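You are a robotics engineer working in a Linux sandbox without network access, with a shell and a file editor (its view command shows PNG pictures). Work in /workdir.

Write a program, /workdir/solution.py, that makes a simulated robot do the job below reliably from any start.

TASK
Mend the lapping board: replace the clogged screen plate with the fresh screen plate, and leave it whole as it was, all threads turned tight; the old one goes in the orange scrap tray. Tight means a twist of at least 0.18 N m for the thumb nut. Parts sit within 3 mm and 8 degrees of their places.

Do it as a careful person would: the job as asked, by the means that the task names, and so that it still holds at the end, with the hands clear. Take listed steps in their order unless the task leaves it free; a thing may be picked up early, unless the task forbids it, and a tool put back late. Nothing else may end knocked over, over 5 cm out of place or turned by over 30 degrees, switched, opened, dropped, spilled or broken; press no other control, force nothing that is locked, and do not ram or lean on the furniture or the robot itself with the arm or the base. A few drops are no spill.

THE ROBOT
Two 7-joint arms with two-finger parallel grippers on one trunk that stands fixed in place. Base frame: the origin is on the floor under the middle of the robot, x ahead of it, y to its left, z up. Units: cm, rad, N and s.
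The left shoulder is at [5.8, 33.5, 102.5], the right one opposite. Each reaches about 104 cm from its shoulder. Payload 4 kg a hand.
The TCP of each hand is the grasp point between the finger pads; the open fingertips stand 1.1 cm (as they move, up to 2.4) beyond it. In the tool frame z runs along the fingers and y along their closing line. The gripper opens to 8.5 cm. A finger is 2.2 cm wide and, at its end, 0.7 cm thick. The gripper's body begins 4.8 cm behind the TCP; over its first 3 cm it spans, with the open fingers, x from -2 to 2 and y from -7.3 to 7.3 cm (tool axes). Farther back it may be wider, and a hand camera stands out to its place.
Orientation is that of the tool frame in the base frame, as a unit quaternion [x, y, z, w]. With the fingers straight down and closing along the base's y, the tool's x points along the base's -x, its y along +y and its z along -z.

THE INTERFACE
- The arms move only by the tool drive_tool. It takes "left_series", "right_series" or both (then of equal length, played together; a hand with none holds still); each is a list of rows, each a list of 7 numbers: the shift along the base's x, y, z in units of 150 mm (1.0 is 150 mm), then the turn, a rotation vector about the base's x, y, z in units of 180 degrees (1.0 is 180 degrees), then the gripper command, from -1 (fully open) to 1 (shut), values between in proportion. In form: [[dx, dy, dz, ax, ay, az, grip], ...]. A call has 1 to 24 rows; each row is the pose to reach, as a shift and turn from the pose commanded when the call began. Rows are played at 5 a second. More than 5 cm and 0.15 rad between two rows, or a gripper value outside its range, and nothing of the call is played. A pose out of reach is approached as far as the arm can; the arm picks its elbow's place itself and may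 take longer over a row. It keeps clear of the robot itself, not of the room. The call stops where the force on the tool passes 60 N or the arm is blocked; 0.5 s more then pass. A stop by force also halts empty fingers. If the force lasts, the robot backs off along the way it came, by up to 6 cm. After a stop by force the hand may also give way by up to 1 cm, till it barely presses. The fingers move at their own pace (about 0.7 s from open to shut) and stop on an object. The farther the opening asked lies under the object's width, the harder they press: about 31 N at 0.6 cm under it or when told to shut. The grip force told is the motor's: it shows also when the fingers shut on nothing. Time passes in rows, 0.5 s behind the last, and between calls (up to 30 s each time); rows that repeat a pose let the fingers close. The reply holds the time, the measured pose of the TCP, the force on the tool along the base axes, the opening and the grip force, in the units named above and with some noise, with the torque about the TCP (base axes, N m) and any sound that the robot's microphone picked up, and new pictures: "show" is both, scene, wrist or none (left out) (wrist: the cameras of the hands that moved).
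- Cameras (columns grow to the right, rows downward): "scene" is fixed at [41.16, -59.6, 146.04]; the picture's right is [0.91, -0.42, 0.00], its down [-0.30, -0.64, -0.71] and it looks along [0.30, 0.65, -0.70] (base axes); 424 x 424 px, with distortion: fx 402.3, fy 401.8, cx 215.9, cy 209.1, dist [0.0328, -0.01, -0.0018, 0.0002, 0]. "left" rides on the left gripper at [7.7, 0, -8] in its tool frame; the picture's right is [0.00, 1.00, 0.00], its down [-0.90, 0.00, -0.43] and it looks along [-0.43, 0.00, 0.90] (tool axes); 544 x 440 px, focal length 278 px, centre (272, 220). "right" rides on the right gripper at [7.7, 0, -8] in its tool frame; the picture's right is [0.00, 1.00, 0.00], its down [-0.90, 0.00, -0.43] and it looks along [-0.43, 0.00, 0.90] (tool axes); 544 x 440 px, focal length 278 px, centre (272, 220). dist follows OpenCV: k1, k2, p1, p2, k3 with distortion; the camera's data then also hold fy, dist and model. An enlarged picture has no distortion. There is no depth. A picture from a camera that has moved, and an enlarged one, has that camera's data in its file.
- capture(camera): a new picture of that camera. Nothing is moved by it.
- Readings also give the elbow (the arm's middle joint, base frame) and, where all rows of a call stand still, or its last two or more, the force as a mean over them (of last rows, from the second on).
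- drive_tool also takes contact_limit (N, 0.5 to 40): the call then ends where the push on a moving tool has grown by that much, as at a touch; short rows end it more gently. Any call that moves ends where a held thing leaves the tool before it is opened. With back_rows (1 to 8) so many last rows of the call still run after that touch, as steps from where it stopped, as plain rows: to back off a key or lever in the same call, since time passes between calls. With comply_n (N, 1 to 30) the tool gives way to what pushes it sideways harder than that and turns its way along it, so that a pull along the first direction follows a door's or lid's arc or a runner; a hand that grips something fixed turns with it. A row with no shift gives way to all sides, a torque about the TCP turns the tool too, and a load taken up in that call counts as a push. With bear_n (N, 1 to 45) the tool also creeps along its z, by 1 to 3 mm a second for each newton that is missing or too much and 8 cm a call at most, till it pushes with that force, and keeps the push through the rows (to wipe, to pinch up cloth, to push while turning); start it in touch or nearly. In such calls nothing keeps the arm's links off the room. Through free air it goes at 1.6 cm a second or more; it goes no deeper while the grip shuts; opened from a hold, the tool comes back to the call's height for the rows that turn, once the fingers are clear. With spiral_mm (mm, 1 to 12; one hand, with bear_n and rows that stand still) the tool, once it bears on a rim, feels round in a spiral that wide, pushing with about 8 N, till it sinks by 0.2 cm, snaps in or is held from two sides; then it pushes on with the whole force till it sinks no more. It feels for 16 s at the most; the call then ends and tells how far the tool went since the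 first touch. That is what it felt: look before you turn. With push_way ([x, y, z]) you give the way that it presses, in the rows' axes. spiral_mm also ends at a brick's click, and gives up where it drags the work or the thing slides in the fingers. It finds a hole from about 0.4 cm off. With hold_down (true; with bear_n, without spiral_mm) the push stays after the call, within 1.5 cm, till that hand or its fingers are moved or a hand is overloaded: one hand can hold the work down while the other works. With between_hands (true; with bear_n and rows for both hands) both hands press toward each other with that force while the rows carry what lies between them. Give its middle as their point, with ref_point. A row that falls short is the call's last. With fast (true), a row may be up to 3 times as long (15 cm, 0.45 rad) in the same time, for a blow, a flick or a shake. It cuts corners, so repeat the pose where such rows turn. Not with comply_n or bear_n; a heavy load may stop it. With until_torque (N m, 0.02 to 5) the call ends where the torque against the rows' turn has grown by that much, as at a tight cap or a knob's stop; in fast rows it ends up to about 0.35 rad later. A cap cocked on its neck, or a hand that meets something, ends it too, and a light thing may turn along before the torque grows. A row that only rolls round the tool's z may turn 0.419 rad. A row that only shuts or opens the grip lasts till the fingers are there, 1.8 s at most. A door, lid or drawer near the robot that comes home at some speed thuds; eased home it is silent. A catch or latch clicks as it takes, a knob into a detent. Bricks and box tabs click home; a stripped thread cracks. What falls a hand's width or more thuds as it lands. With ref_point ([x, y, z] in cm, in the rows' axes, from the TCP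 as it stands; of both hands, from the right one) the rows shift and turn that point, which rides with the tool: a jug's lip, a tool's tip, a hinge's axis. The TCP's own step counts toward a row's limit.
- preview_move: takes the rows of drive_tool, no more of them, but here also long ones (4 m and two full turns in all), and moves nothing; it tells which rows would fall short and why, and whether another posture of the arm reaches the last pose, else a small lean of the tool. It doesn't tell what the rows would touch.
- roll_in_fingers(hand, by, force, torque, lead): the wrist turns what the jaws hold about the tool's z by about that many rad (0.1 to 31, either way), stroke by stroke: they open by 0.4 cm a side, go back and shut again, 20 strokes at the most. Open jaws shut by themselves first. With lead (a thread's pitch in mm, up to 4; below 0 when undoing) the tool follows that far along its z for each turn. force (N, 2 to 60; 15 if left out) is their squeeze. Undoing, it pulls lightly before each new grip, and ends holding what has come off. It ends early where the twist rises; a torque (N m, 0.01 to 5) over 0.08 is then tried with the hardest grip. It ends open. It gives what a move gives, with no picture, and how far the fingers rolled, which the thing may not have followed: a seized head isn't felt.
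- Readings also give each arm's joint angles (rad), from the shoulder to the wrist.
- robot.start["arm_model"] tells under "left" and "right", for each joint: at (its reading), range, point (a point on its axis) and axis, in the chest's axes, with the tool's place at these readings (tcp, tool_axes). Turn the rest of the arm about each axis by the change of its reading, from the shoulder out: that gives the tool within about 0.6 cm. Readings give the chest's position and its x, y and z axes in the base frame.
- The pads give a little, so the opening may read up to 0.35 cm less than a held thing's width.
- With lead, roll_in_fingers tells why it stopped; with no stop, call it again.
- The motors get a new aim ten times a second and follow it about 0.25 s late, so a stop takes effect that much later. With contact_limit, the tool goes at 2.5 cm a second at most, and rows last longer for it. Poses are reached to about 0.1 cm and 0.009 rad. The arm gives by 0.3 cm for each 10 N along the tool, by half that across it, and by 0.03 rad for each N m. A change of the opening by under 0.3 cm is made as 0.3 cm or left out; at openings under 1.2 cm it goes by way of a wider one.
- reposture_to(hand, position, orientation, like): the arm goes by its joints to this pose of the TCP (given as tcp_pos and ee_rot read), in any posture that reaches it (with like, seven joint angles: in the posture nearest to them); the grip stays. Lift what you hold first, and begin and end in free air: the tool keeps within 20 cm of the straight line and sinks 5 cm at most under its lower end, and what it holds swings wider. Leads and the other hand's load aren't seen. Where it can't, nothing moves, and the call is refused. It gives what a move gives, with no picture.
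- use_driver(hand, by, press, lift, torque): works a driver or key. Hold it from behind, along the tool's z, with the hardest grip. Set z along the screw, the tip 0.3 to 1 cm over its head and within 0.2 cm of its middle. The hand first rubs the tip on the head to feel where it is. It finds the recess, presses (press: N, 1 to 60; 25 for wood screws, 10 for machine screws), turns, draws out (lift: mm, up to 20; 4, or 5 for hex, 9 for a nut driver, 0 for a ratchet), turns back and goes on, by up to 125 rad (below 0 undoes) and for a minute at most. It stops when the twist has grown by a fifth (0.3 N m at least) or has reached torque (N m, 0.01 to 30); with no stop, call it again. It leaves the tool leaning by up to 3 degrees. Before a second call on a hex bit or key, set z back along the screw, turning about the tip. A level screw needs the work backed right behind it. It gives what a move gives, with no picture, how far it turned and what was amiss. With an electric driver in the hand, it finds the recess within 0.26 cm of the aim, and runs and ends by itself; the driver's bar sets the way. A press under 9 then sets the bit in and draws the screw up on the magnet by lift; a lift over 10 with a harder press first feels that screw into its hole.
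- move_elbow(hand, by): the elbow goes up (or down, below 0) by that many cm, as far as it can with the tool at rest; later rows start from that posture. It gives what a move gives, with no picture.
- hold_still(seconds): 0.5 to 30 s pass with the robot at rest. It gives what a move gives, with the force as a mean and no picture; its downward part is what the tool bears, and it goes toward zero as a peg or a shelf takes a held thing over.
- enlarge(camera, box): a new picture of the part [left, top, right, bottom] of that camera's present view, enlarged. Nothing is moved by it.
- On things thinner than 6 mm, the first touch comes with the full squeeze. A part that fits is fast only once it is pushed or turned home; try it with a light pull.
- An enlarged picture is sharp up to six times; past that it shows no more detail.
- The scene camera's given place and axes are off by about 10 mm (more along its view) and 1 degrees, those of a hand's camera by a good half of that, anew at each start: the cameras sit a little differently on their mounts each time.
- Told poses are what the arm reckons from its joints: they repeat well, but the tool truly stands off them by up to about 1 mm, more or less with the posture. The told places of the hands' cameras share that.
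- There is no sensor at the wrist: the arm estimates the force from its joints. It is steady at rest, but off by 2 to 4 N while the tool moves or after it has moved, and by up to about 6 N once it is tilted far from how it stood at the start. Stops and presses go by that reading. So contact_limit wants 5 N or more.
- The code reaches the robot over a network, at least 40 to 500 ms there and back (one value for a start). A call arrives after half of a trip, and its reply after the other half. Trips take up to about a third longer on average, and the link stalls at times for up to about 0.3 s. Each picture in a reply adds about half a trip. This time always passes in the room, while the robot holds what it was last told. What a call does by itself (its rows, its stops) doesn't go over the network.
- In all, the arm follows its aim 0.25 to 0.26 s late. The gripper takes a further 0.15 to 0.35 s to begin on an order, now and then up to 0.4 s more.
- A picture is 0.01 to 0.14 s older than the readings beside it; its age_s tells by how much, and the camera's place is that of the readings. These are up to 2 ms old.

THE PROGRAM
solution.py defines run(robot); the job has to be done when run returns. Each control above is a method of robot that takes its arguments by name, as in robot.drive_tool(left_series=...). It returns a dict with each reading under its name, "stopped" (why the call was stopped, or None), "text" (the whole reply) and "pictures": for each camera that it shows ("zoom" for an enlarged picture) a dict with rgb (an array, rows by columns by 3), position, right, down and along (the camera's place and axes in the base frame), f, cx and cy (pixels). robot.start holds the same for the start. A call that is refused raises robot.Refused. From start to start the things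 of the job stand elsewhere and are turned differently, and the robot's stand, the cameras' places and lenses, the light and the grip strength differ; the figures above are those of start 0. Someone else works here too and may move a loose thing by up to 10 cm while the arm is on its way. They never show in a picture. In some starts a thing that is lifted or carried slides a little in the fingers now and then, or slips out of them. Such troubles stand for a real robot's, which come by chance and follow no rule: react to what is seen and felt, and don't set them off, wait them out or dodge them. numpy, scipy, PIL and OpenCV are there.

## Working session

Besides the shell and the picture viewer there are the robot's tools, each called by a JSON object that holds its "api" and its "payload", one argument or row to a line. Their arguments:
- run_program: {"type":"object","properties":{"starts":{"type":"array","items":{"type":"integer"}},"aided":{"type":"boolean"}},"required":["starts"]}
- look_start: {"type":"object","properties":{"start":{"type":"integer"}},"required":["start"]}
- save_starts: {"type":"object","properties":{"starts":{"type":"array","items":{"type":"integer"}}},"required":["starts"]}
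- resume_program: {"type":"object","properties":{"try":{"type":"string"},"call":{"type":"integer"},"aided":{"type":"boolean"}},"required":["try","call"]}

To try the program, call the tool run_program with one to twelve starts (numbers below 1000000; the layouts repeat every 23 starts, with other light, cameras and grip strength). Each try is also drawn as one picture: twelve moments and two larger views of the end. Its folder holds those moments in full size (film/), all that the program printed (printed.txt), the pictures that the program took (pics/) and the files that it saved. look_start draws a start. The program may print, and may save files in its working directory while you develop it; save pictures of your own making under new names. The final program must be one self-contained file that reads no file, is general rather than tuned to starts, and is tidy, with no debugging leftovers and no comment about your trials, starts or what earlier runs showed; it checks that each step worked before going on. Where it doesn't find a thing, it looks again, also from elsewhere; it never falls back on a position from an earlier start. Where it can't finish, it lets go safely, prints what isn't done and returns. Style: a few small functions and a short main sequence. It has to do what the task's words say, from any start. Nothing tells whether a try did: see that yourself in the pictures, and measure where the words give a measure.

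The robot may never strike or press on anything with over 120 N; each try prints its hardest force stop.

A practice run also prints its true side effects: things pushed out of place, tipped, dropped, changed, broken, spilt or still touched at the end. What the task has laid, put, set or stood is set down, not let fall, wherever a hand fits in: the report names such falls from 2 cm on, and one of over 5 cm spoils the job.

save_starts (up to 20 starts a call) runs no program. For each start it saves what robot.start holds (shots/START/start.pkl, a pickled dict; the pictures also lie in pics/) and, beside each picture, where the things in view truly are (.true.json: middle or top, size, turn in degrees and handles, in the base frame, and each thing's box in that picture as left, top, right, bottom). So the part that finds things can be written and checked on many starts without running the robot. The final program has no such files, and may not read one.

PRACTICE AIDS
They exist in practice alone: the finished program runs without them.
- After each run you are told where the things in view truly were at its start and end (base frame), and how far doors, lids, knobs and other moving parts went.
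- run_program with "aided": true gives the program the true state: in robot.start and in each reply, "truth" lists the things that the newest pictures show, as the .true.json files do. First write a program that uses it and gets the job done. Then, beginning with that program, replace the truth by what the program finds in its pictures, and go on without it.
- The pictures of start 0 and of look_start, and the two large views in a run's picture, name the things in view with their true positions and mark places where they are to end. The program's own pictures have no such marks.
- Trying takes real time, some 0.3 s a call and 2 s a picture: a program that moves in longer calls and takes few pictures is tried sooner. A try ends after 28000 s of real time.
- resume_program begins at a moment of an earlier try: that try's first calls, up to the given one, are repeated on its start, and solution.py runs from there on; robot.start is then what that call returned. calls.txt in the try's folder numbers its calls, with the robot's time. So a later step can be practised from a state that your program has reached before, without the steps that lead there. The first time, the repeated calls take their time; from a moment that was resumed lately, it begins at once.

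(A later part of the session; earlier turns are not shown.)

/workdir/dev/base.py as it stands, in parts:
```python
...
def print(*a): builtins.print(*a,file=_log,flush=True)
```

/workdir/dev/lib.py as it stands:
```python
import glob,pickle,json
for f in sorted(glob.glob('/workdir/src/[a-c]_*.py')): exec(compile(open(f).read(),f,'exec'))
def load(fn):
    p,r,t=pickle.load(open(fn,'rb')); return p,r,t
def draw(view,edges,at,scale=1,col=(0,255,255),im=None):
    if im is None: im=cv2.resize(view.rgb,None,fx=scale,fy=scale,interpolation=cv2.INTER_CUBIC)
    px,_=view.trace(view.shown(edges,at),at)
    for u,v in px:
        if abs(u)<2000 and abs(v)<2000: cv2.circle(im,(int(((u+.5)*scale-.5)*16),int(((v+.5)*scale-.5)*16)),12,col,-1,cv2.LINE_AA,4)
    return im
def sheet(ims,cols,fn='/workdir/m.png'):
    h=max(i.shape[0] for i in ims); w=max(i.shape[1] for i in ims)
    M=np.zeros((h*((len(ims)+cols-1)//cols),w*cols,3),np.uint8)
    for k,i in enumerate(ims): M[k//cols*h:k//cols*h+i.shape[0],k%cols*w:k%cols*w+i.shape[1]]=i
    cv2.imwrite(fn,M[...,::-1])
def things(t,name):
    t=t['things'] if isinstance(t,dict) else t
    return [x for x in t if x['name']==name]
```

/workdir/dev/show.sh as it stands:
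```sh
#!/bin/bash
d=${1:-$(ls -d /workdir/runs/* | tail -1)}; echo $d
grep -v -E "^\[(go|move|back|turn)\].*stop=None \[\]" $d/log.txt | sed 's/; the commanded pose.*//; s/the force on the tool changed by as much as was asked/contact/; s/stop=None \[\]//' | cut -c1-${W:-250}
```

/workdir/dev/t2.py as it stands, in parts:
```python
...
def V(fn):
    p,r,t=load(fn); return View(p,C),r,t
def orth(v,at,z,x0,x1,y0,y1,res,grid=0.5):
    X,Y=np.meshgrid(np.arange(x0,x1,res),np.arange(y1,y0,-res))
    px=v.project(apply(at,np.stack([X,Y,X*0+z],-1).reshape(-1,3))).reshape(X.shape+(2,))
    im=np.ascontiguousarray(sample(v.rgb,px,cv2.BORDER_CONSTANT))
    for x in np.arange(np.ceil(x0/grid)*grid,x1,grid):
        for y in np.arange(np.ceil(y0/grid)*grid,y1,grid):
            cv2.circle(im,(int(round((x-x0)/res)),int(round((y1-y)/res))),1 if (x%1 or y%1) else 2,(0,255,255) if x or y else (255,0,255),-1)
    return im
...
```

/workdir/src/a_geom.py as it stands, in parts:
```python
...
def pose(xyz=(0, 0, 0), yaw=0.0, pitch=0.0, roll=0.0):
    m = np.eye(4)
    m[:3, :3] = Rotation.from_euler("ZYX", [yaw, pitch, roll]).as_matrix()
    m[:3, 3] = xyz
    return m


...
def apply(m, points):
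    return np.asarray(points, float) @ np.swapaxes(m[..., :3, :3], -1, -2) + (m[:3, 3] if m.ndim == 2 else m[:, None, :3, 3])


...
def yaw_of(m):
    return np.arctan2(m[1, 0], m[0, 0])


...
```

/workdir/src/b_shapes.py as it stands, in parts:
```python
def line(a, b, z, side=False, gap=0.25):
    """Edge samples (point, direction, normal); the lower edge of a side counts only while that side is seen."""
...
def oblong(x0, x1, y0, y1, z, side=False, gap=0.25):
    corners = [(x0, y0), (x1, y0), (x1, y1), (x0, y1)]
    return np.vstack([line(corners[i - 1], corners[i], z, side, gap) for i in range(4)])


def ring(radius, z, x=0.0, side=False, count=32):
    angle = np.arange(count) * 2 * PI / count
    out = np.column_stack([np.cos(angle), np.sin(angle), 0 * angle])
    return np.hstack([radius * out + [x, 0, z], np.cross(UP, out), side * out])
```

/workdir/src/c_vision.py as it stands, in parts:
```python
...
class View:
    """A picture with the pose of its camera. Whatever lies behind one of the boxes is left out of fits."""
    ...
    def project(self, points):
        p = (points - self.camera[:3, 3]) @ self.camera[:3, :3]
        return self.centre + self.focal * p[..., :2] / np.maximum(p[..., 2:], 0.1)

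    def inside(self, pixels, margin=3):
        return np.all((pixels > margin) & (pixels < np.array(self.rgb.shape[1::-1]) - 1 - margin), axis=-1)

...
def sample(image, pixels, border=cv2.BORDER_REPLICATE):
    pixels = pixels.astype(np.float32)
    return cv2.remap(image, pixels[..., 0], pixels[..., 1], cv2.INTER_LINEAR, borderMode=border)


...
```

View /workdir/m.png

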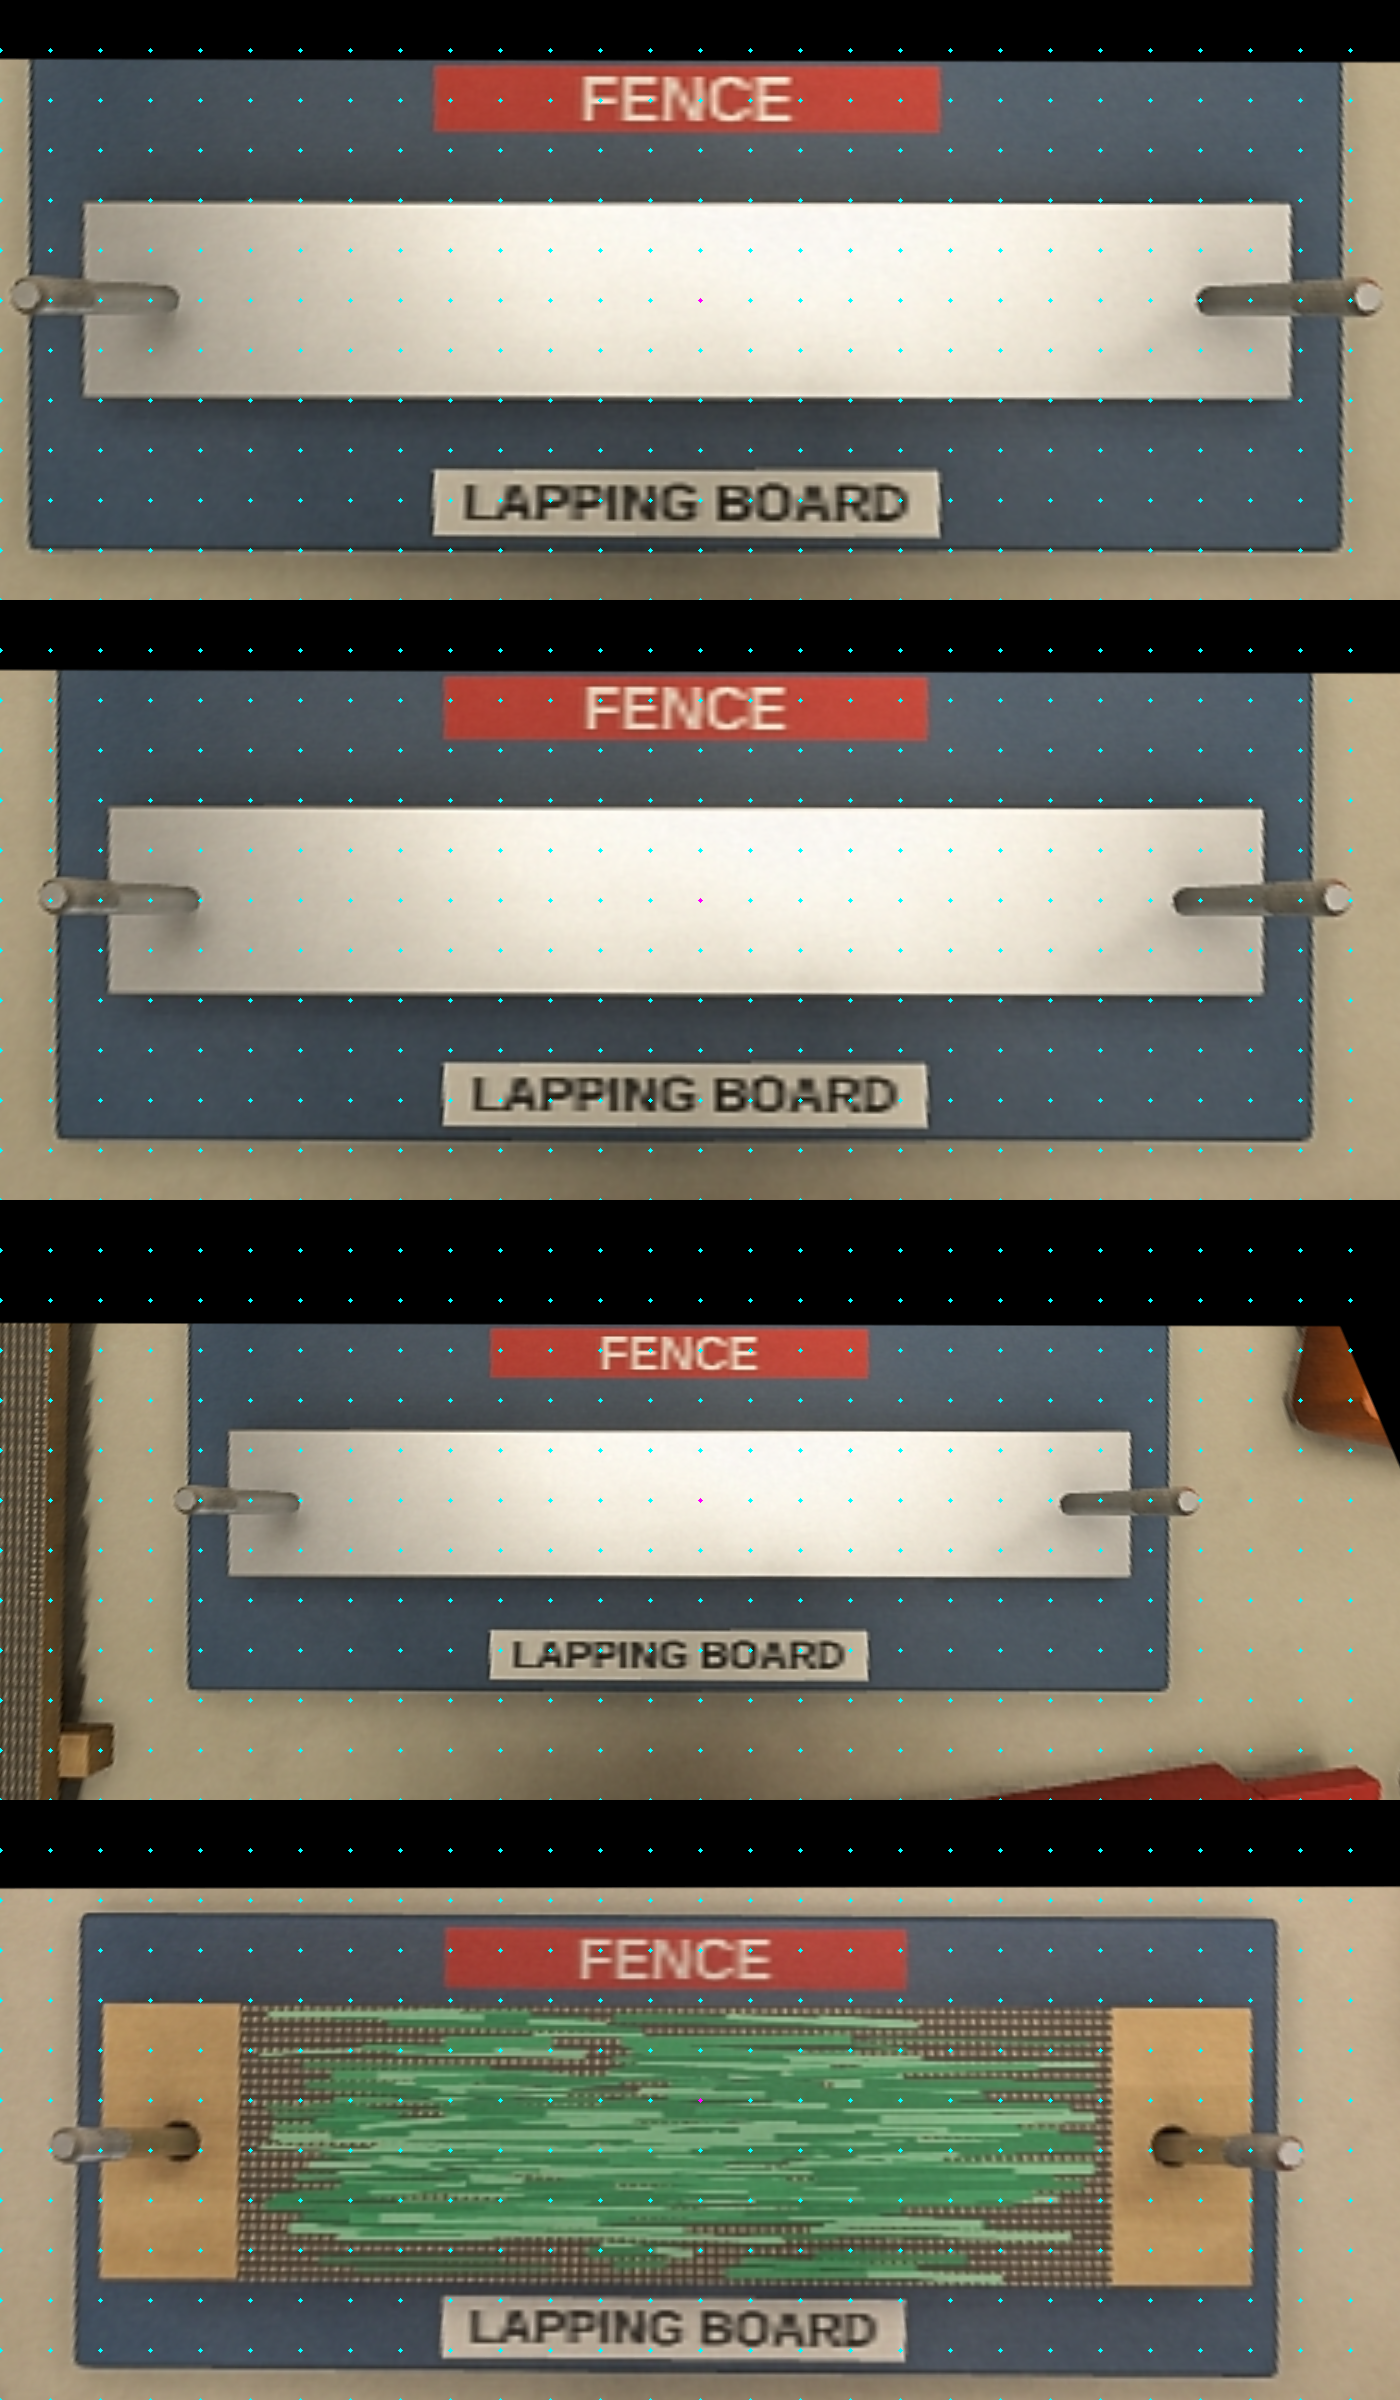

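```bash
cd /workdir && python3 dev/t1.py 2>&1 | head -20; cat > dev/t3.py <<'EOF'
exec(open('/workdir/dev/t2.py').read().split("if __name__")[0])
R='/workdir/runs/009_start0/'
TIP=ring(0.19,0,count=24)
ims=[]
for n in ('009_start0/fence_top','009_start0/clamp_top0','009_start0/bareL','009_start0/bareL2','009_start0/bareL3','008_start0/collar_top','008_start0/stud_a'):
    v,r,t=V('/workdir/runs/'+n+'.pkl')
    at,s=fit(v,TIP,pose([68.6,16.9,81]),[.5,.5,0,0,0,0]); print(n,r['left_tcp_pos'],np.round(at[:3,3],2),round(s,2),[(x['centre']) for x in things(t,'screen clamp')])
    ims.append(draw(v,TIP,at))
sheet(ims,4)
EOF
python3 dev/t3.py
```

```text
0 [np.float64(0.81), np.float64(0.73), np.float64(0.76), np.float64(0.63), np.float64(0.78), np.float64(0.63), np.float64(0.77), np.float64(0.6)] 0.25 
   [-0.591  0.201  0.134] [-0.51  0.24  0.35] [0.06 0.25] rms 0.008
   depth ratio [np.float64(0.999), np.float64(1.001), np.float64(0.998), np.float64(1.0), np.float64(1.0), np.float64(0.999), np.float64(1.001), np.float64(0.991)]
    (0, 1, 2, 6, 7) [ 0.518 -0.174 -0.062] [-0.04 -0.07 -0.01] [ 0.17 -0.5 ]
    (0, 1, 2, 3, 5) [-0.001 -0.003 -0.015] [-0.03 -0.   -0.03] [0.   0.01]
    (1, 2, 3, 5, 6) [-0.007  0.023  0.018] [ 0.07  0.03 -0.06] [-0.    0.01]
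8 [np.float64(0.72), np.float64(0.65), np.float64(0.71), np.float64(0.57), np.float64(0.7), np.float64(0.62), np.float64(0.71), np.float64(0.6)] 0.25 
   [-0.457 -0.112  1.167] [-0.18  0.83  0.02] [-0.19  0.1 ] rms 0.012
   depth ratio [np.float64(0.998), np.float64(1.003), np.float64(0.998), np.float64(0.991), np.float64(0.999), np.float64(0.998), np.float64(1.0), np.float64(0.998)]
    (0, 1, 2, 6, 7) [ 0.354 -0.332 -0.178] [0.01 0.06 0.06] [ 0.38 -0.37]
    (0, 1, 2, 3, 5) [0.031 0.04  0.055] [ 0.18 -0.12  0.01] [-0.  0.]
    (1, 2, 3, 5, 6) [-0.014  0.01   0.007] [ 0.06  0.08 -0.06] [-0.  0.]
12 [np.float64(0.76), np.float64(0.61), np.float64(0.73), np.float64(0.55), np.float64(0.73), np.float64(0.63), np.float64(0.72), np.float64(0.55)] 0.25 
   [0.22  0.049 0.652] [-0.22  0.27 -0.43] [-0.14  0.12] rms 0.011
   depth ratio [np.float64(1.0), np.float64(0.999), np.float64(0.999), np.float64(0.989), np.float64(0.997), np.float64(0.994), np.float64(0.997), np.float64(0.987)]
    (0, 1, 2, 6, 7) [-0.368 -0.352 -0.165] [-0.02 -0.05 -0.04] [0.38 0.38]
    (0, 1, 2, 3, 5) [ 0.016 -0.    -0.03 ] [-0.04 -0.07  0.02] [ 0.01 -0.  ]
    (1, 2, 3, 5, 6) [-0.013  0.011 -0.024] [ 0.01  0.05 -0.04] [ 0.01 -0.  ]
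13 [np.float64(0.71), np.float64(0.61), np.float64(0.69), np.float64(0.6), np.float64(0.67), np.float64(0.6), np.float64(0.68), np.float64(0.56)] 0.24 
   [-0.3    0.869  0.406] [-0.34  0.1   0.46] [-0.08 -0.19] rms 0.01
009_start0/fence_top [61.24, 19.01, 88.01] [68.71 17.07 81.  ] 0.8 [[68.6, 16.9, 77.6], [62.8, -2.2, 77.6]]
009_start0/clamp_top0 [61.27, 19.14, 88.0] [68.72 17.09 81.  ] 0.68 [[68.6, 16.9, 77.6], [62.8, -2.2, 77.6]]
009_start0/bareL [58.41, 9.72, 90.12] [68.72 17.14 81.  ] 0.86 [[58.1, 34.3, 74.6], [52.0, -25.0, 74.6]]
009_start0/bareL2 [61.15, 19.12, 87.96] [68.71 17.08 81.  ] 0.78 [[58.1, 34.3, 74.6], [52.0, -25.0, 74.6]]
009_start0/bareL3 [65.73, 17.75, 87.92] [68.69 17.1  81.  ] 0.76 [[58.1, 34.3, 74.6], [52.0, -25.0, 74.6]]
008_start0/collar_top [61.32, 19.33, 87.94] [68.76 17.37 81.  ] 0.69 [[68.7, 17.1, 77.6], [63.1, -2.1, 77.6]]
008_start0/stud_a [64.93, 18.26, 86.04] [68.74 17.36 81.  ] 0.68 [[68.7, 17.1, 77.6], [63.1, -2.1, 77.6]]
```

View /workdir/m.png

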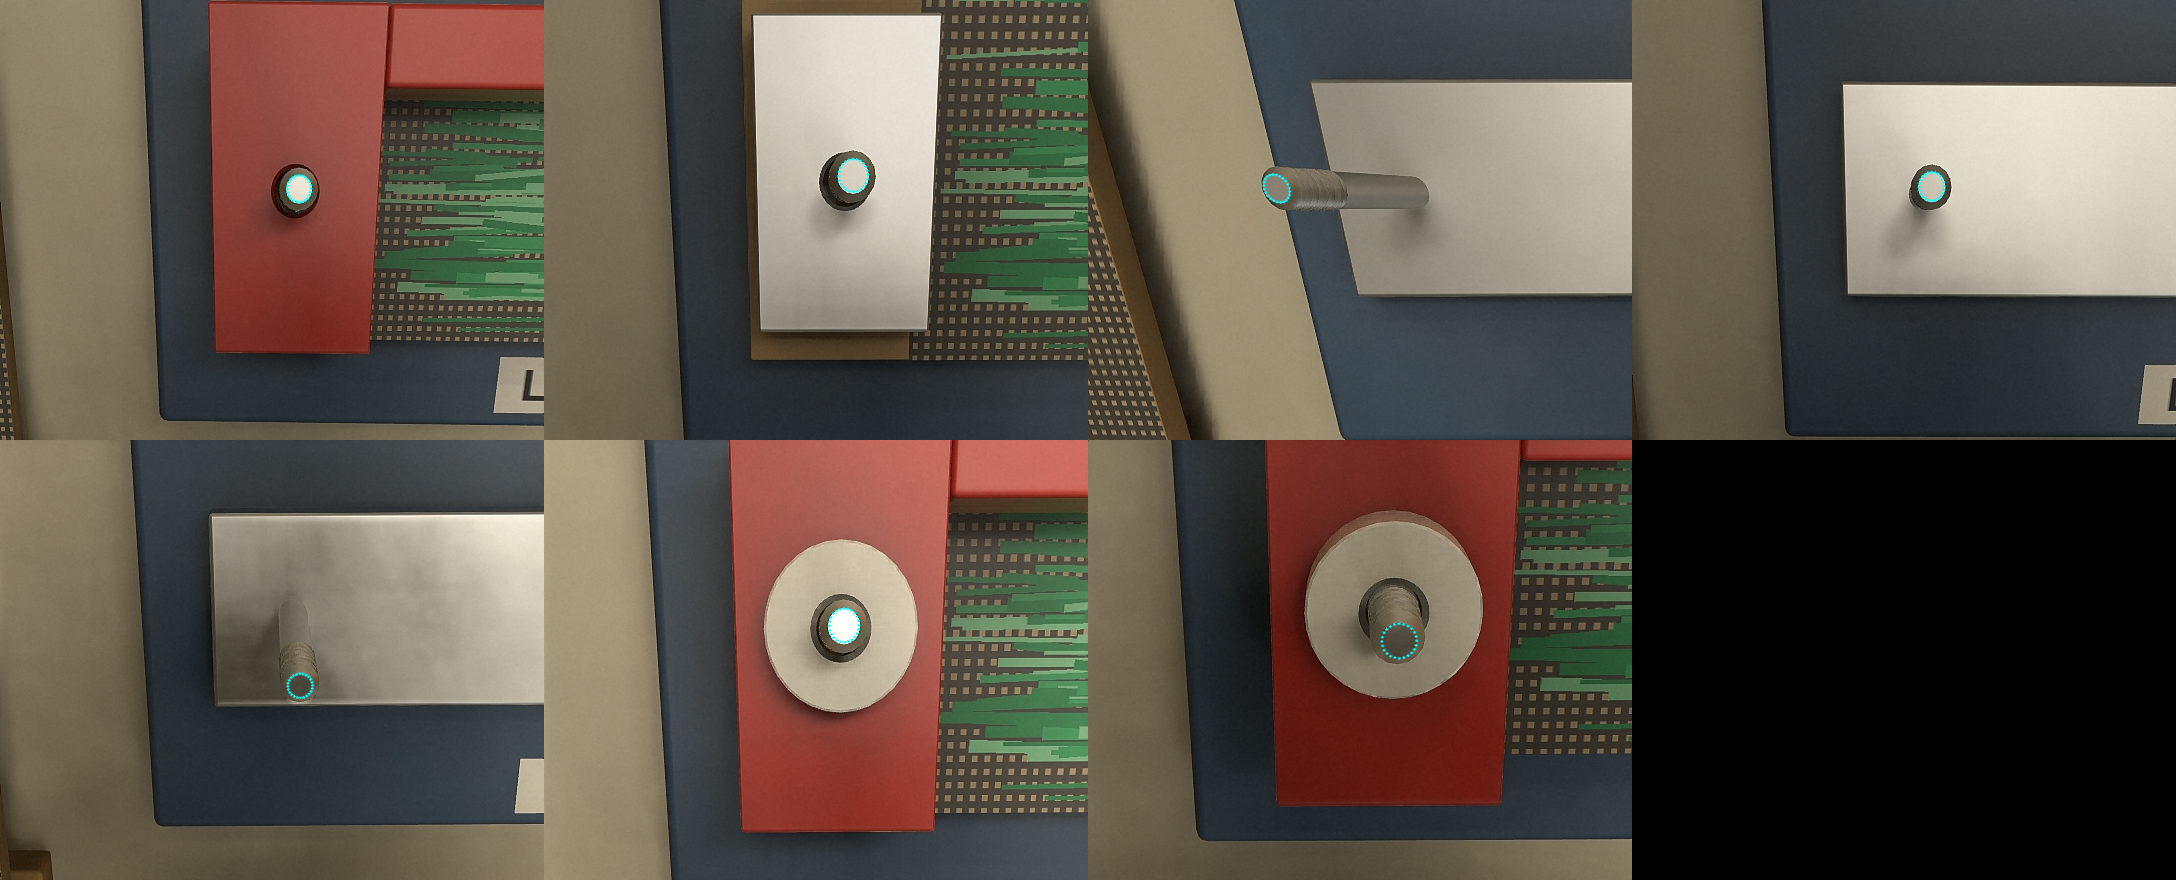

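```bash
cd /workdir && cat > dev/t4.py <<'EOF'
exec(open('/workdir/dev/t2.py').read().split("if __name__")[0])
R='/workdir/runs/009_start0/'
def scan(v,edges,at,w=0.25,label=''):
    # mean gradient along the in-plane normal of a set of edge samples
    n=np.cross(edges[:,3:6],UP); d=np.arange(-w,w,0.005)
    P=edges[:,None,:3]+d[None,:,None]*n[:,None]
    px=v.project(apply(at,P.reshape(-1,3))).reshape(len(edges),len(d),2)
    ok=v.inside(px).all(1)
    if not ok.any(): print(label,'out'); return
    prof=sample(v.tone,px[ok]); g=np.linalg.norm(np.gradient(prof.mean(0),axis=0),axis=-1)/0.005
    pk=[(round(d[i],3),round(float(g[i]),1)) for i in range(1,len(d)-1) if g[i]>=g[i-1] and g[i]>g[i+1] and g[i]>0.25*g.max()]
    print(label,[(float(a),b) for a,b in pk])
def box(v,at,x0,x1,y0,y1,z,label,w=0.25):
    for k,(a,b) in zip(('y0','x1','y1','x0'),(((x0+.3,y0),(x1-.3,y0)),((x1,y0+.3),(x1,y1-.3)),((x1-.3,y1),(x0+.3,y1)),((x0,y1-.3),(x0,y0+.3)))):
        scan(v,line(a,b,z,gap=.1),at,w,f'{label} {k}')
v,r,t=V(R+'bare.pkl')
BASE=np.vstack([oblong(-13.1,13.1,-5,5,0),oblong(-5,5,3.35,4.65,0),oblong(-5,5,-4.7,-3.4,0)])
B,s=fit(v,BASE,pose([65.7,7.3,75.2],np.radians(-107)),[.6,.6,0,0,0,.03]); print(B[:3,3],np.degrees(yaw_of(B)),s,apply(B,[[-10,0,0]]))
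box(v,B,-13.1,13.1,-5,5,0,'base'); box(v,B,-5,5,3.35,4.65,0,'lab1'); box(v,B,-5,5,-4.7,-3.4,0,'lab2'); box(v,B,-11.6,11.6,-1.9,1.9,1,'riser')
a=yaw_of(B)
v,r,t=V(R+'fence_top.pkl'); S=fit(v,ring(.19,0),pose([68.7,17.1,81],a),[.5,.5,0,0,0,0])[0]
scan(v,ring(.19,0),S,.15,'tip')
box(v,S,-3.1,3,-5,5,-5.8,'base end')
F,s=fit(v,np.vstack([ring(.38,0),oblong(-1.5,1.5,-2.8,2.8,0)]),S@pose([0,0,-2]),[.2,.2,0,0,0,.03]); print('fence',(inv(S)@F)[:3,3],yaw_of(inv(S)@F),s)
box(v,F,-1.5,1.5,-2.8,2.8,0,'pad'); scan(v,ring(.38,0),F,.15,'pad hole'); box(v,F,1.5,4,1.6,2.8,0,'rail')
v,r,t=V(R+'clamp_table0.pkl'); F,s=fit(v,np.vstack([ring(.35,0),oblong(-1.4,1.4,-2.2,2.2,0)]),pose([58.1,34.3,75.2],a),[.5,.5,0,0,0,.1]);print('clamp',F[:3,3],s)
box(v,F,-1.4,1.4,-2.2,2.2,0,'clamp'); scan(v,ring(.35,0),F,.15,'clamp hole')
v,r,t=V('/workdir/runs/008_start0/collar_table.pkl'); c=things(t,'nylon collar'); print(c)
c=[x for x in c if x['centre'][2]<76][0]['centre']
F,s=fit(v,np.vstack([ring(.42,0),ring(1.05,0)]),pose([c[0],c[1],74.8]),[.5,.5,0,0,0,0]);print(F[:3,3],s)
scan(v,ring(.42,0),F,.2,'collar hole');scan(v,ring(1.05,0),F,.2,'collar rim')
v,r,t=V('/workdir/runs/008_start0/nut_table.pkl'); c=things(t,'thumb nut'); c=[x for x in c if x['centre'][2]<76][0]['centre']
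F,s=fit(v,np.vstack([ring(.345,0),ring(1.33,0)]),pose([c[0],c[1],75.5]),[.5,.5,0,0,0,0]);print(F[:3,3],s)
scan(v,ring(.345,0),F,.2,'nut hole');scan(v,ring(1.33,0),F,.2,'nut rim')
v,r,t=V(R+'fresh0.pkl')
PL=np.vstack([oblong(-11.6,11.6,-2.8,2.8,0),ring(.38,0,10),ring(.38,0,-10),line((8.7,-2.8),(8.7,2.8),0),line((-8.7,-2.8),(-8.7,2.8),0)])
F,s=fit(v,PL,pose([71.6,25.5,76],np.radians(-18)),[.6,.6,0,0,0,.03]);print(F[:3,3],np.degrees(yaw_of(F)),s)
box(v,F,-11.6,11.6,-2.8,2.8,0,'plate'); box(v,F,-8.7,8.7,-2.8,2.8,0,'mesh'); scan(v,ring(.38,0,-10),F,.2,'hole')
ims=[orth(v,F,0,-13,13,-5,5,.03,1)]
v,r,t=V(R+'fresh1.pkl'); ims.append(orth(v,F,0,-13,13,-5,5,.03,1))
F,s=fit(v,PL,F,[.3,.3,0,0,0,.03]);print(F[:3,3],np.degrees(yaw_of(F)),s)
box(v,F,8.7,11.6,-2.8,2.8,0,'plate end');scan(v,ring(.38,0,10),F,.2,'hole')
p,r,t=load('/workdir/runs/011_start0/svR.pkl'); v=View(p,np.eye(4))
T=pose([72.6,-21.3,76.8],np.radians(62-90)); ims.append(orth(v,T,0,-16,16,-8,8,.036,1))
sheet(ims,1)
EOF
python3 dev/t4.py
```

```text
[65.76659461  7.56319246 75.2       ] -107.07095539905261 0.9044503040664832 [[68.70215235 17.12261194 75.2       ]]
base y0 [(-0.19, 2.6), (0.005, 5.4)]
base x1 [(0.02, 5.8)]
base y1 out
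base x0 [(0.065, 6.7), (0.08, 6.3)]
lab1 y0 [(-0.245, 3.4), (-0.195, 1.5), (-0.155, 1.5), (-0.145, 1.5), (-0.1, 3.3), (-0.085, 3.3), (-0.045, 4.2), (-0.03, 4.1), (-0.015, 4.1), (0.04, 3.4), (0.09, 1.6)]
lab1 x1 [(-0.08, 1.6), (-0.005, 3.1), (0.01, 3.3), (0.02, 3.4), (0.035, 3.5), (0.05, 3.6), (0.06, 3.8), (0.075, 3.7), (0.09, 3.6), (0.1, 3.5), (0.115, 3.2), (0.13, 2.9), (0.145, 2.6), (0.155, 2.4), (0.17, 2.1), (0.185, 1.6), (0.2, 1.3)]
lab1 y1 out
lab1 x0 [(-0.095, 1.4), (-0.08, 1.7), (-0.065, 1.9), (-0.035, 2.7), (-0.025, 2.8), (-0.01, 3.1), (0.02, 3.5), (0.03, 3.7), (0.045, 3.7), (0.06, 3.8), (0.07, 3.6), (0.085, 3.6), (0.115, 3.2)]
lab2 y0 [(-0.235, 2.7), (-0.215, 2.7), (-0.08, 4.6), (-0.005, 8.6), (0.01, 8.6), (0.025, 8.6), (0.08, 4.5), (0.105, 4.5)]
lab2 x1 [(0.0, 5.9), (0.06, 7.9), (0.085, 7.4)]
lab2 y1 [(-0.2, 3.9), (-0.07, 3.9), (-0.055, 3.9), (0.0, 8.4), (0.01, 8.5), (0.03, 8.4), (0.085, 4.6), (0.1, 4.6)]
lab2 x0 [(0.015, 7.0), (0.065, 8.5), (0.095, 7.5)]
riser y0 [(-0.045, 11.3)]
riser x1 [(-0.15, 4.0), (-0.105, 6.3), (-0.09, 7.0), (-0.07, 7.1)]
riser y1 [(-0.025, 12.6)]
riser x0 [(-0.08, 5.0), (-0.06, 5.6), (-0.045, 5.7), (-0.015, 5.1)]
tip [(0.01, 49.0), (0.11, 36.5)]
base end y0 [(0.015, 21.1)]
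base end x1 [(-0.235, 3.4), (-0.12, 2.6), (-0.005, 2.7), (0.105, 2.5), (0.23, 1.9)]
base end y1 out
base end x0 [(0.02, 31.1)]
fence [ 0.00267502 -0.00650638 -2.        ] -0.00045747066013919333 0.7438001271394523
pad y0 [(0.005, 17.1)]
pad x1 [(-0.04, 21.6), (-0.005, 9.4), (0.115, 6.5), (0.21, 5.9)]
pad y1 out
pad x0 [(-0.005, 20.6)]
pad hole [(-0.09, 18.2), (-0.005, 18.6), (0.055, 33.2)]
rail y0 [(-0.075, 13.4), (-0.035, 15.9), (0.005, 13.3), (0.175, 12.1)]
rail x1 out
rail y1 out
rail x0 [(-0.05, 25.0), (0.04, 45.0)]
clamp [58.11162025 34.5105535  75.2       ] 0.6212839062016087
clamp y0 [(-0.035, 21.9), (0.015, 9.6)]
clamp x1 [(-0.045, 28.9), (0.005, 12.2)]
clamp y1 [(-0.05, 37.5), (-0.005, 9.5)]
clamp x0 [(-0.015, 27.9)]
clamp hole [(0.05, 32.7)]
[{'name': 'nylon collar', 'centre': [53.0, 22.9, 74.4], 'size': [2.1, 2.1, 0.8], 'yaw': -105.0, 'tilt': 0, 'foot_top_z': [74.0, 74.8]}, {'name': 'nylon collar', 'centre': [63.1, -2.1, 79.4], 'size': [2.1, 2.1, 0.8], 'yaw': -106.0, 'tilt': 0, 'foot_top_z': [79.0, 79.8]}]
[53.0020072  23.12901041 74.8       ] 0.7786326390739717
collar hole [(-0.085, 27.4), (0.0, 10.9)]
collar rim [(0.0, 11.6)]
[54.08020366 30.15358319 75.5       ] 0.7706915618005923
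nut hole [(0.005, 55.1)]
nut rim [(0.005, 29.5), (0.075, 23.5)]
[71.72725629 25.8152796  76.        ] -18.100245106476827 0.8124480929376355
plate y0 [(-0.01, 3.9), (0.01, 3.8), (0.025, 3.6)]
plate x1 out
plate y1 [(-0.16, 0.9), (0.065, 1.2)]
plate x0 [(-0.23, 0.2), (-0.215, 0.2), (-0.2, 0.2), (-0.18, 0.2), (-0.17, 0.2), (-0.135, 0.6), (-0.12, 0.6), (-0.105, 0.6), (-0.085, 0.5), (-0.07, 0.6), (-0.055, 0.6), (-0.04, 0.5), (-0.02, 0.8), (-0.005, 0.8), (0.01, 0.8), (0.025, 0.8), (0.045, 0.8), (0.06, 0.8), (0.075, 0.8), (0.095, 0.8), (0.11, 0.6), (0.125, 0.6), (0.145, 0.6), (0.16, 0.6), (0.175, 0.6), (0.195, 0.6), (0.21, 0.6), (0.24, 0.3)]
mesh y0 [(-0.015, 4.3), (0.005, 4.3)]
mesh x1 [(-0.16, 1.7), (-0.025, 3.6), (0.05, 4.9), (0.095, 3.3)]
mesh y1 [(-0.16, 1.2), (0.065, 1.4)]
mesh x0 [(-0.045, 1.7), (-0.025, 1.8), (-0.015, 1.7), (0.0, 1.7), (0.01, 1.7), (0.02, 1.7), (0.035, 1.7), (0.045, 1.7), (0.08, 3.2), (0.09, 3.1), (0.115, 3.2), (0.13, 3.1), (0.14, 3.1), (0.15, 3.2), (0.165, 3.1), (0.21, 2.0), (0.235, 2.0)]
hole [(-0.14, 1.5), (-0.1, 2.7), (-0.065, 4.7), (-0.045, 5.4), (-0.03, 5.5), (-0.02, 5.7), (-0.005, 5.9), (0.01, 6.0), (0.035, 5.4), (0.05, 5.0), (0.085, 4.5), (0.165, 1.6)]
[71.68676183 25.79044373 76.        ] -18.2115387138477 0.8092022716282937
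plate end y0 [(0.015, 1.6), (0.03, 1.6)]
plate end x1 [(-0.035, 1.6), (-0.005, 1.2), (0.035, 1.2), (0.07, 1.2)]
plate end y1 [(-0.045, 3.4), (0.04, 1.0), (0.1, 1.4)]
plate end x0 [(-0.15, 2.6), (-0.09, 5.3), (-0.075, 5.2), (-0.015, 4.1), (0.045, 1.5), (0.095, 1.6), (0.105, 1.6), (0.12, 1.6), (0.23, 1.3)]
hole [(-0.01, 7.5), (0.005, 8.1), (0.02, 8.7), (0.05, 7.6)]
```

View /workdir/m.png

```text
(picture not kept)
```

```bash
cd /workdir && grep -h -o "stop=[^[]*\[.*" runs/0*/log.txt | sort | uniq -c | sort -rn | cut -c1-330 | head -12; W=230 dev/show.sh runs/010_start0 | tail -22
```

```text
    286 stop=None []
      4 stop=stopped in row 5 (left hand): the force on the tool changed by as much as was asked; the commanded pose now lies on the row's line, as far along as the tool got ["stopped in row 5 (left hand): the force on the tool changed by as much as was asked; the commanded pose now lies on the row's line, as far along as the to
      3 stop=stopped in row 6 (left hand): the force on the tool changed by as much as was asked; the commanded pose now lies on the row's line, as far along as the tool got ["stopped in row 6 (left hand): the force on the tool changed by as much as was asked; the commanded pose now lies on the row's line, as far along as the to
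      3 stop=stopped in row 3 (left hand): the force on the tool changed by as much as was asked; the commanded pose now lies on the row's line, as far along as the tool got ["stopped in row 3 (left hand): the force on the tool changed by as much as was asked; the commanded pose now lies on the row's line, as far along as the to
      2 stop=stopped in row 5 (right hand): the force on the tool changed by as much as was asked; the commanded pose now lies on the row's line, as far along as the tool got ["stopped in row 5 (right hand): the force on the tool changed by as much as was asked; the commanded pose now lies on the row's line, as far along as the 
      1 stop=stopped in row 7 (left hand): the force on the tool changed by as much as was asked; the commanded pose now lies on the row's line, as far along as the tool got ["stopped in row 7 (left hand): the force on the tool changed by as much as was asked; the commanded pose now lies on the row's line, as far along as the to
      1 stop=stopped in row 6 (right hand): the force on the tool changed by as much as was asked; the commanded pose now lies on the row's line, as far along as the tool got ["stopped in row 6 (right hand): the force on the tool changed by as much as was asked; the commanded pose now lies on the row's line, as far along as the 
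      1 stop=stopped in row 6 (left hand): the torque grew by the amount asked; the commanded pose is now the measured one ['stopped in row 6 (left hand): the torque grew by the amount asked; the commanded pose is now the measured one']
      1 stop=stopped in row 4 (right hand): the force on the tool changed by as much as was asked; the commanded pose now lies on the row's line, as far along as the tool got ["stopped in row 4 (right hand): the force on the tool changed by as much as was asked; the commanded pose now lies on the row's line, as far along as the 
      1 stop=stopped in row 4 (left hand): the force on the tool changed by as much as was asked; the commanded pose now lies on the row's line, as far along as the tool got ["stopped in row 4 (left hand): the force on the tool changed by as much as was asked; the commanded pose now lies on the row's line, as far along as the to
      1 stop=stopped in row 3 (right hand): the force on the tool changed by as much as was asked; the commanded pose now lies on the row's line, as far along as the tool got ["stopped in row 3 (right hand): the force on the tool changed by as much as was asked; the commanded pose now lies on the row's line, as far along as the 
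      1 stop=stopped in row 15 (left hand): the force on the tool changed by as much as was asked; the commanded pose now lies on the row's line, as far along as the tool got ["stopped in row 15 (left hand): the force on the tool changed by as much as was asked; the commanded pose now lies on the row's line, as far along as the 
    guide fence [([52.7, 3.9, 75.0], -99.0, 1)]
    guide fence [([52.7, 3.9, 83.1], -99.0, 1)]
    guide fence [([65.7, 7.3, 81.8], -107.0, 2)]
[go] t=537.5 left p=[68.57, 9.1, 83.21] ypr=[-1.862, -0.0, -0.003] F=[-0.3, -0.2, -1.3] T=[0.14, -0.2, -0.05] w=1.19 gf=22.3 j4,7=0.81,-1.267 stop=stopped in row 3 (left hand): contact
    guide fence [([65.7, 7.4, 81.5], -107.0, 1)]
[grip] t=538.9 left p=[68.48, 9.14, 83.27] ypr=[-1.862, 0.001, -0.002] F=[0.2, -0.2, -1.0] T=[0.02, -0.04, -0.03] w=2.84 gf=0.0 j4,7=0.817,-1.264 
    guide fence [([65.8, 7.2, 80.0], -108.0, 15)]
    screen clamp [([67.6, 15.5, 79.2], -14.0, 90), ([71.0, -2.8, 74.6], -142.0, 180)]
[grip] t=548.4 left p=[52.95, 22.95, 76.56] ypr=[2.843, -0.002, 0.0] F=[-1.0, -2.3, 0.4] T=[0.34, -0.27, 0.08] w=2.08 gf=30.6 j4,7=1.751,0.74 
[go] t=553.9 left p=[68.68, 16.88, 84.54] ypr=[2.843, 0.011, 0.004] F=[0.4, -1.3, 0.0] T=[0.24, -0.06, 0.11] w=2.08 gf=30.5 j4,7=0.962,0.387 stop=stopped in row 3 (left hand): contact
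    nylon collar [([68.7, 16.8, 82.4], -105.0, 0), ([52.0, -10.9, 74.4], -104.0, 0)]
[grip] t=555.5 left p=[68.57, 16.92, 84.43] ypr=[2.843, 0.002, 0.002] F=[0.2, -0.6, -1.3] T=[0.07, -0.12, 0.07] w=3.37 gf=0.0 j4,7=0.951,0.384 
[grip] t=562.8 left p=[54.15, 29.95, 76.67] ypr=[2.85, 0.001, 0.006] F=[-0.5, -0.2, 1.1] T=[0.29, -0.32, 0.14] w=2.87 gf=25.4 j4,7=1.742,0.852 
[go] t=572.0 left p=[68.62, 16.97, 83.7] ypr=[-0.883, -0.005, 0.003] F=[0.2, 0.1, 0.4] T=[0.02, -0.05, 0.26] w=2.87 gf=25.4 j4,7=0.976,-2.016 stop=stopped in row 3 (left hand): contact
    thumb nut [([68.7, 16.7, 81.8], -20.0, 1), ([52.1, -17.8, 74.7], 42.0, 0)]
[screw] t=578.4 left p=[68.68, 16.98, 83.68] ypr=[0.002, -0.002, -0.004] F=[-1.0, -0.7, -0.6] T=[0.11, -0.25, 0.05] w=2.87 gf=25.4 j4,7=0.915,2.466 
    thumb nut [([68.8, 16.9, 81.8], 31.0, 1), ([52.1, -17.8, 74.7], 42.0, 0)]
    lapping board [([65.7, 7.3, 77.5], -107.0, 0)]
[screw] t=588.2 left p=[68.68, 16.97, 83.61] ypr=[-2.509, 0.001, 0.003] F=[-0.4, -1.0, -1.2] T=[0.19, -0.14, -0.06] w=2.84 gf=30.7 j4,7=0.941,-0.859 stop=stopped in row 6 (left hand): the torque grew by the amount asked
    thumb nut [([68.6, 16.9, 81.1], -64.0, 0), ([52.1, -17.8, 74.7], 42.0, 0)]
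    lapping board [([65.7, 7.3, 77.5], -107.0, 0)]
[weigh] t=591.0 left p=[68.68, 16.97, 83.61] ypr=[-2.509, 0.004, 0.001] F=[-0.7, -0.9, -1.2] T=[0.2, -0.13, -0.06] w=2.84 gf=31.1 j4,7=0.941,-0.86 
```

```bash
cd /workdir
cat > dev/t5.py <<'EOF'
exec(open('/workdir/dev/lib.py').read())
import collections
D=collections.defaultdict(list)
def chroma(t): return t[...,[0,2]]-t[...,[1]]
for s in range(40):
    st=pickle.load(open(f'/workdir/shots/{s}/start.pkl','rb'))
    T={}
    for c in ('left','right','scene'):
        for x in json.load(open(f'/workdir/shots/{s}/pics/000_{c}.true.json'))['things']: T[x['name']]=x
    def P(n,z,dy=0): x=T[n]; return pose([*x['centre'][:2],z],np.radians(x['yaw']+dy))
    B=P('lapping board',0); F=P('fresh screen plate',76); R=P('scrap tray',74.4,90)
    if s<23:
        sh={'L':np.array([5.8,33.5]),'R':np.array([5.8,-33.5])}
        st_=apply(B,[[-10,0,0],[10,0,0],[0,0,0]])[:,:2]
        f=lambda p:'/'.join('%.0f'%np.linalg.norm(p-sh[k]) for k in 'LR')
        print(s,'board',T['lapping board']['centre'][:2],T['lapping board']['yaw'],'studs',f(st_[0]),f(st_[1]),'mid',f(st_[2]),'| fresh',T['fresh screen plate']['centre'][:2],T['fresh screen plate']['yaw'],f(F[:2,3]),'| tray',T['scrap tray']['centre'][:2],T['scrap tray']['yaw']-90,f(R[:2,3]),st['chest position'] if s<2 else '')
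    for c in ('left','right'):
        v=View(st['pictures'][c],np.eye(4))
        X,Y=np.meshgrid(np.arange(55,88,.5),np.arange(-40,40,.5)); px=v.project(np.stack([X,Y,X*0+74],-1)); ok=v.inside(px)
        tb=np.median(chroma(sample(v.tone,px))[ok],0); D['table'].append(tb); D['tablelum'].append([np.median(sample(v.tone,px)[ok]),0])
        for n,at,pts in (('blue',B,[(x,y,75.2) for x in(-8,-7,7,8) for y in (-4,)]),('green',B,[(x,y,77) for x in range(-5,6) for y in(-1,0)]),('red',B,[(x,y,79) for x in(-10,10) for y in(-2,2)]),('nut',B,[(x+.8*np.cos(a),.8*np.sin(a),81.3) for x in(-10,10) for a in range(6)]),
            ('mesh',F,[(x,y,0) for x in range(-7,8) for y in(-1,0,1)]),('wood',F,[(x,y,0) for x in(-10.2,10.2) for y in(-1.5,1.5)]),('orange',R,[(x,y,0) for x in range(-10,11,2) for y in(-2,0,2)])):
            px=v.project(apply(at,pts)); ok=v.inside(px)&(px[:,1]<250)|v.inside(px)&(abs(px[:,0]-272)<90)&(px[:,1]<380)
            if ok.sum()>=3: D[n].append(np.median(chroma(sample(v.tone,px[None]))[0][ok],0)-tb)
for k,v in D.items(): print(k,len(v),np.round(np.percentile(v,[5,25,50,75,95],axis=0).T,2).tolist())
EOF
python3 dev/t5.py
```

```text
0 board [65.9, 7.5] -106.0 studs 65/81 68/65 mid 65/73 | fresh [71.6, 25.5] -18.0 66/88 | tray [72.6, -21.3] -28.0 86/68 [-0.02, 0.0, 102.48]Traceback (most recent call last):
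  File "/workdir/dev/t5.py", line 11, in <module>
    B=P('lapping board',0); F=P('fresh screen plate',76); R=P('scrap tray',74.4,90)
                                                            ~^^^^^^^^^^^^^^^^^^^^^^
  File "/workdir/dev/t5.py", line 10, in P
    def P(n,z,dy=0): x=T[n]; return pose([*x['centre'][:2],z],np.radians(x['yaw']+dy))
                       ~^^^
KeyError: 'scrap tray'
```

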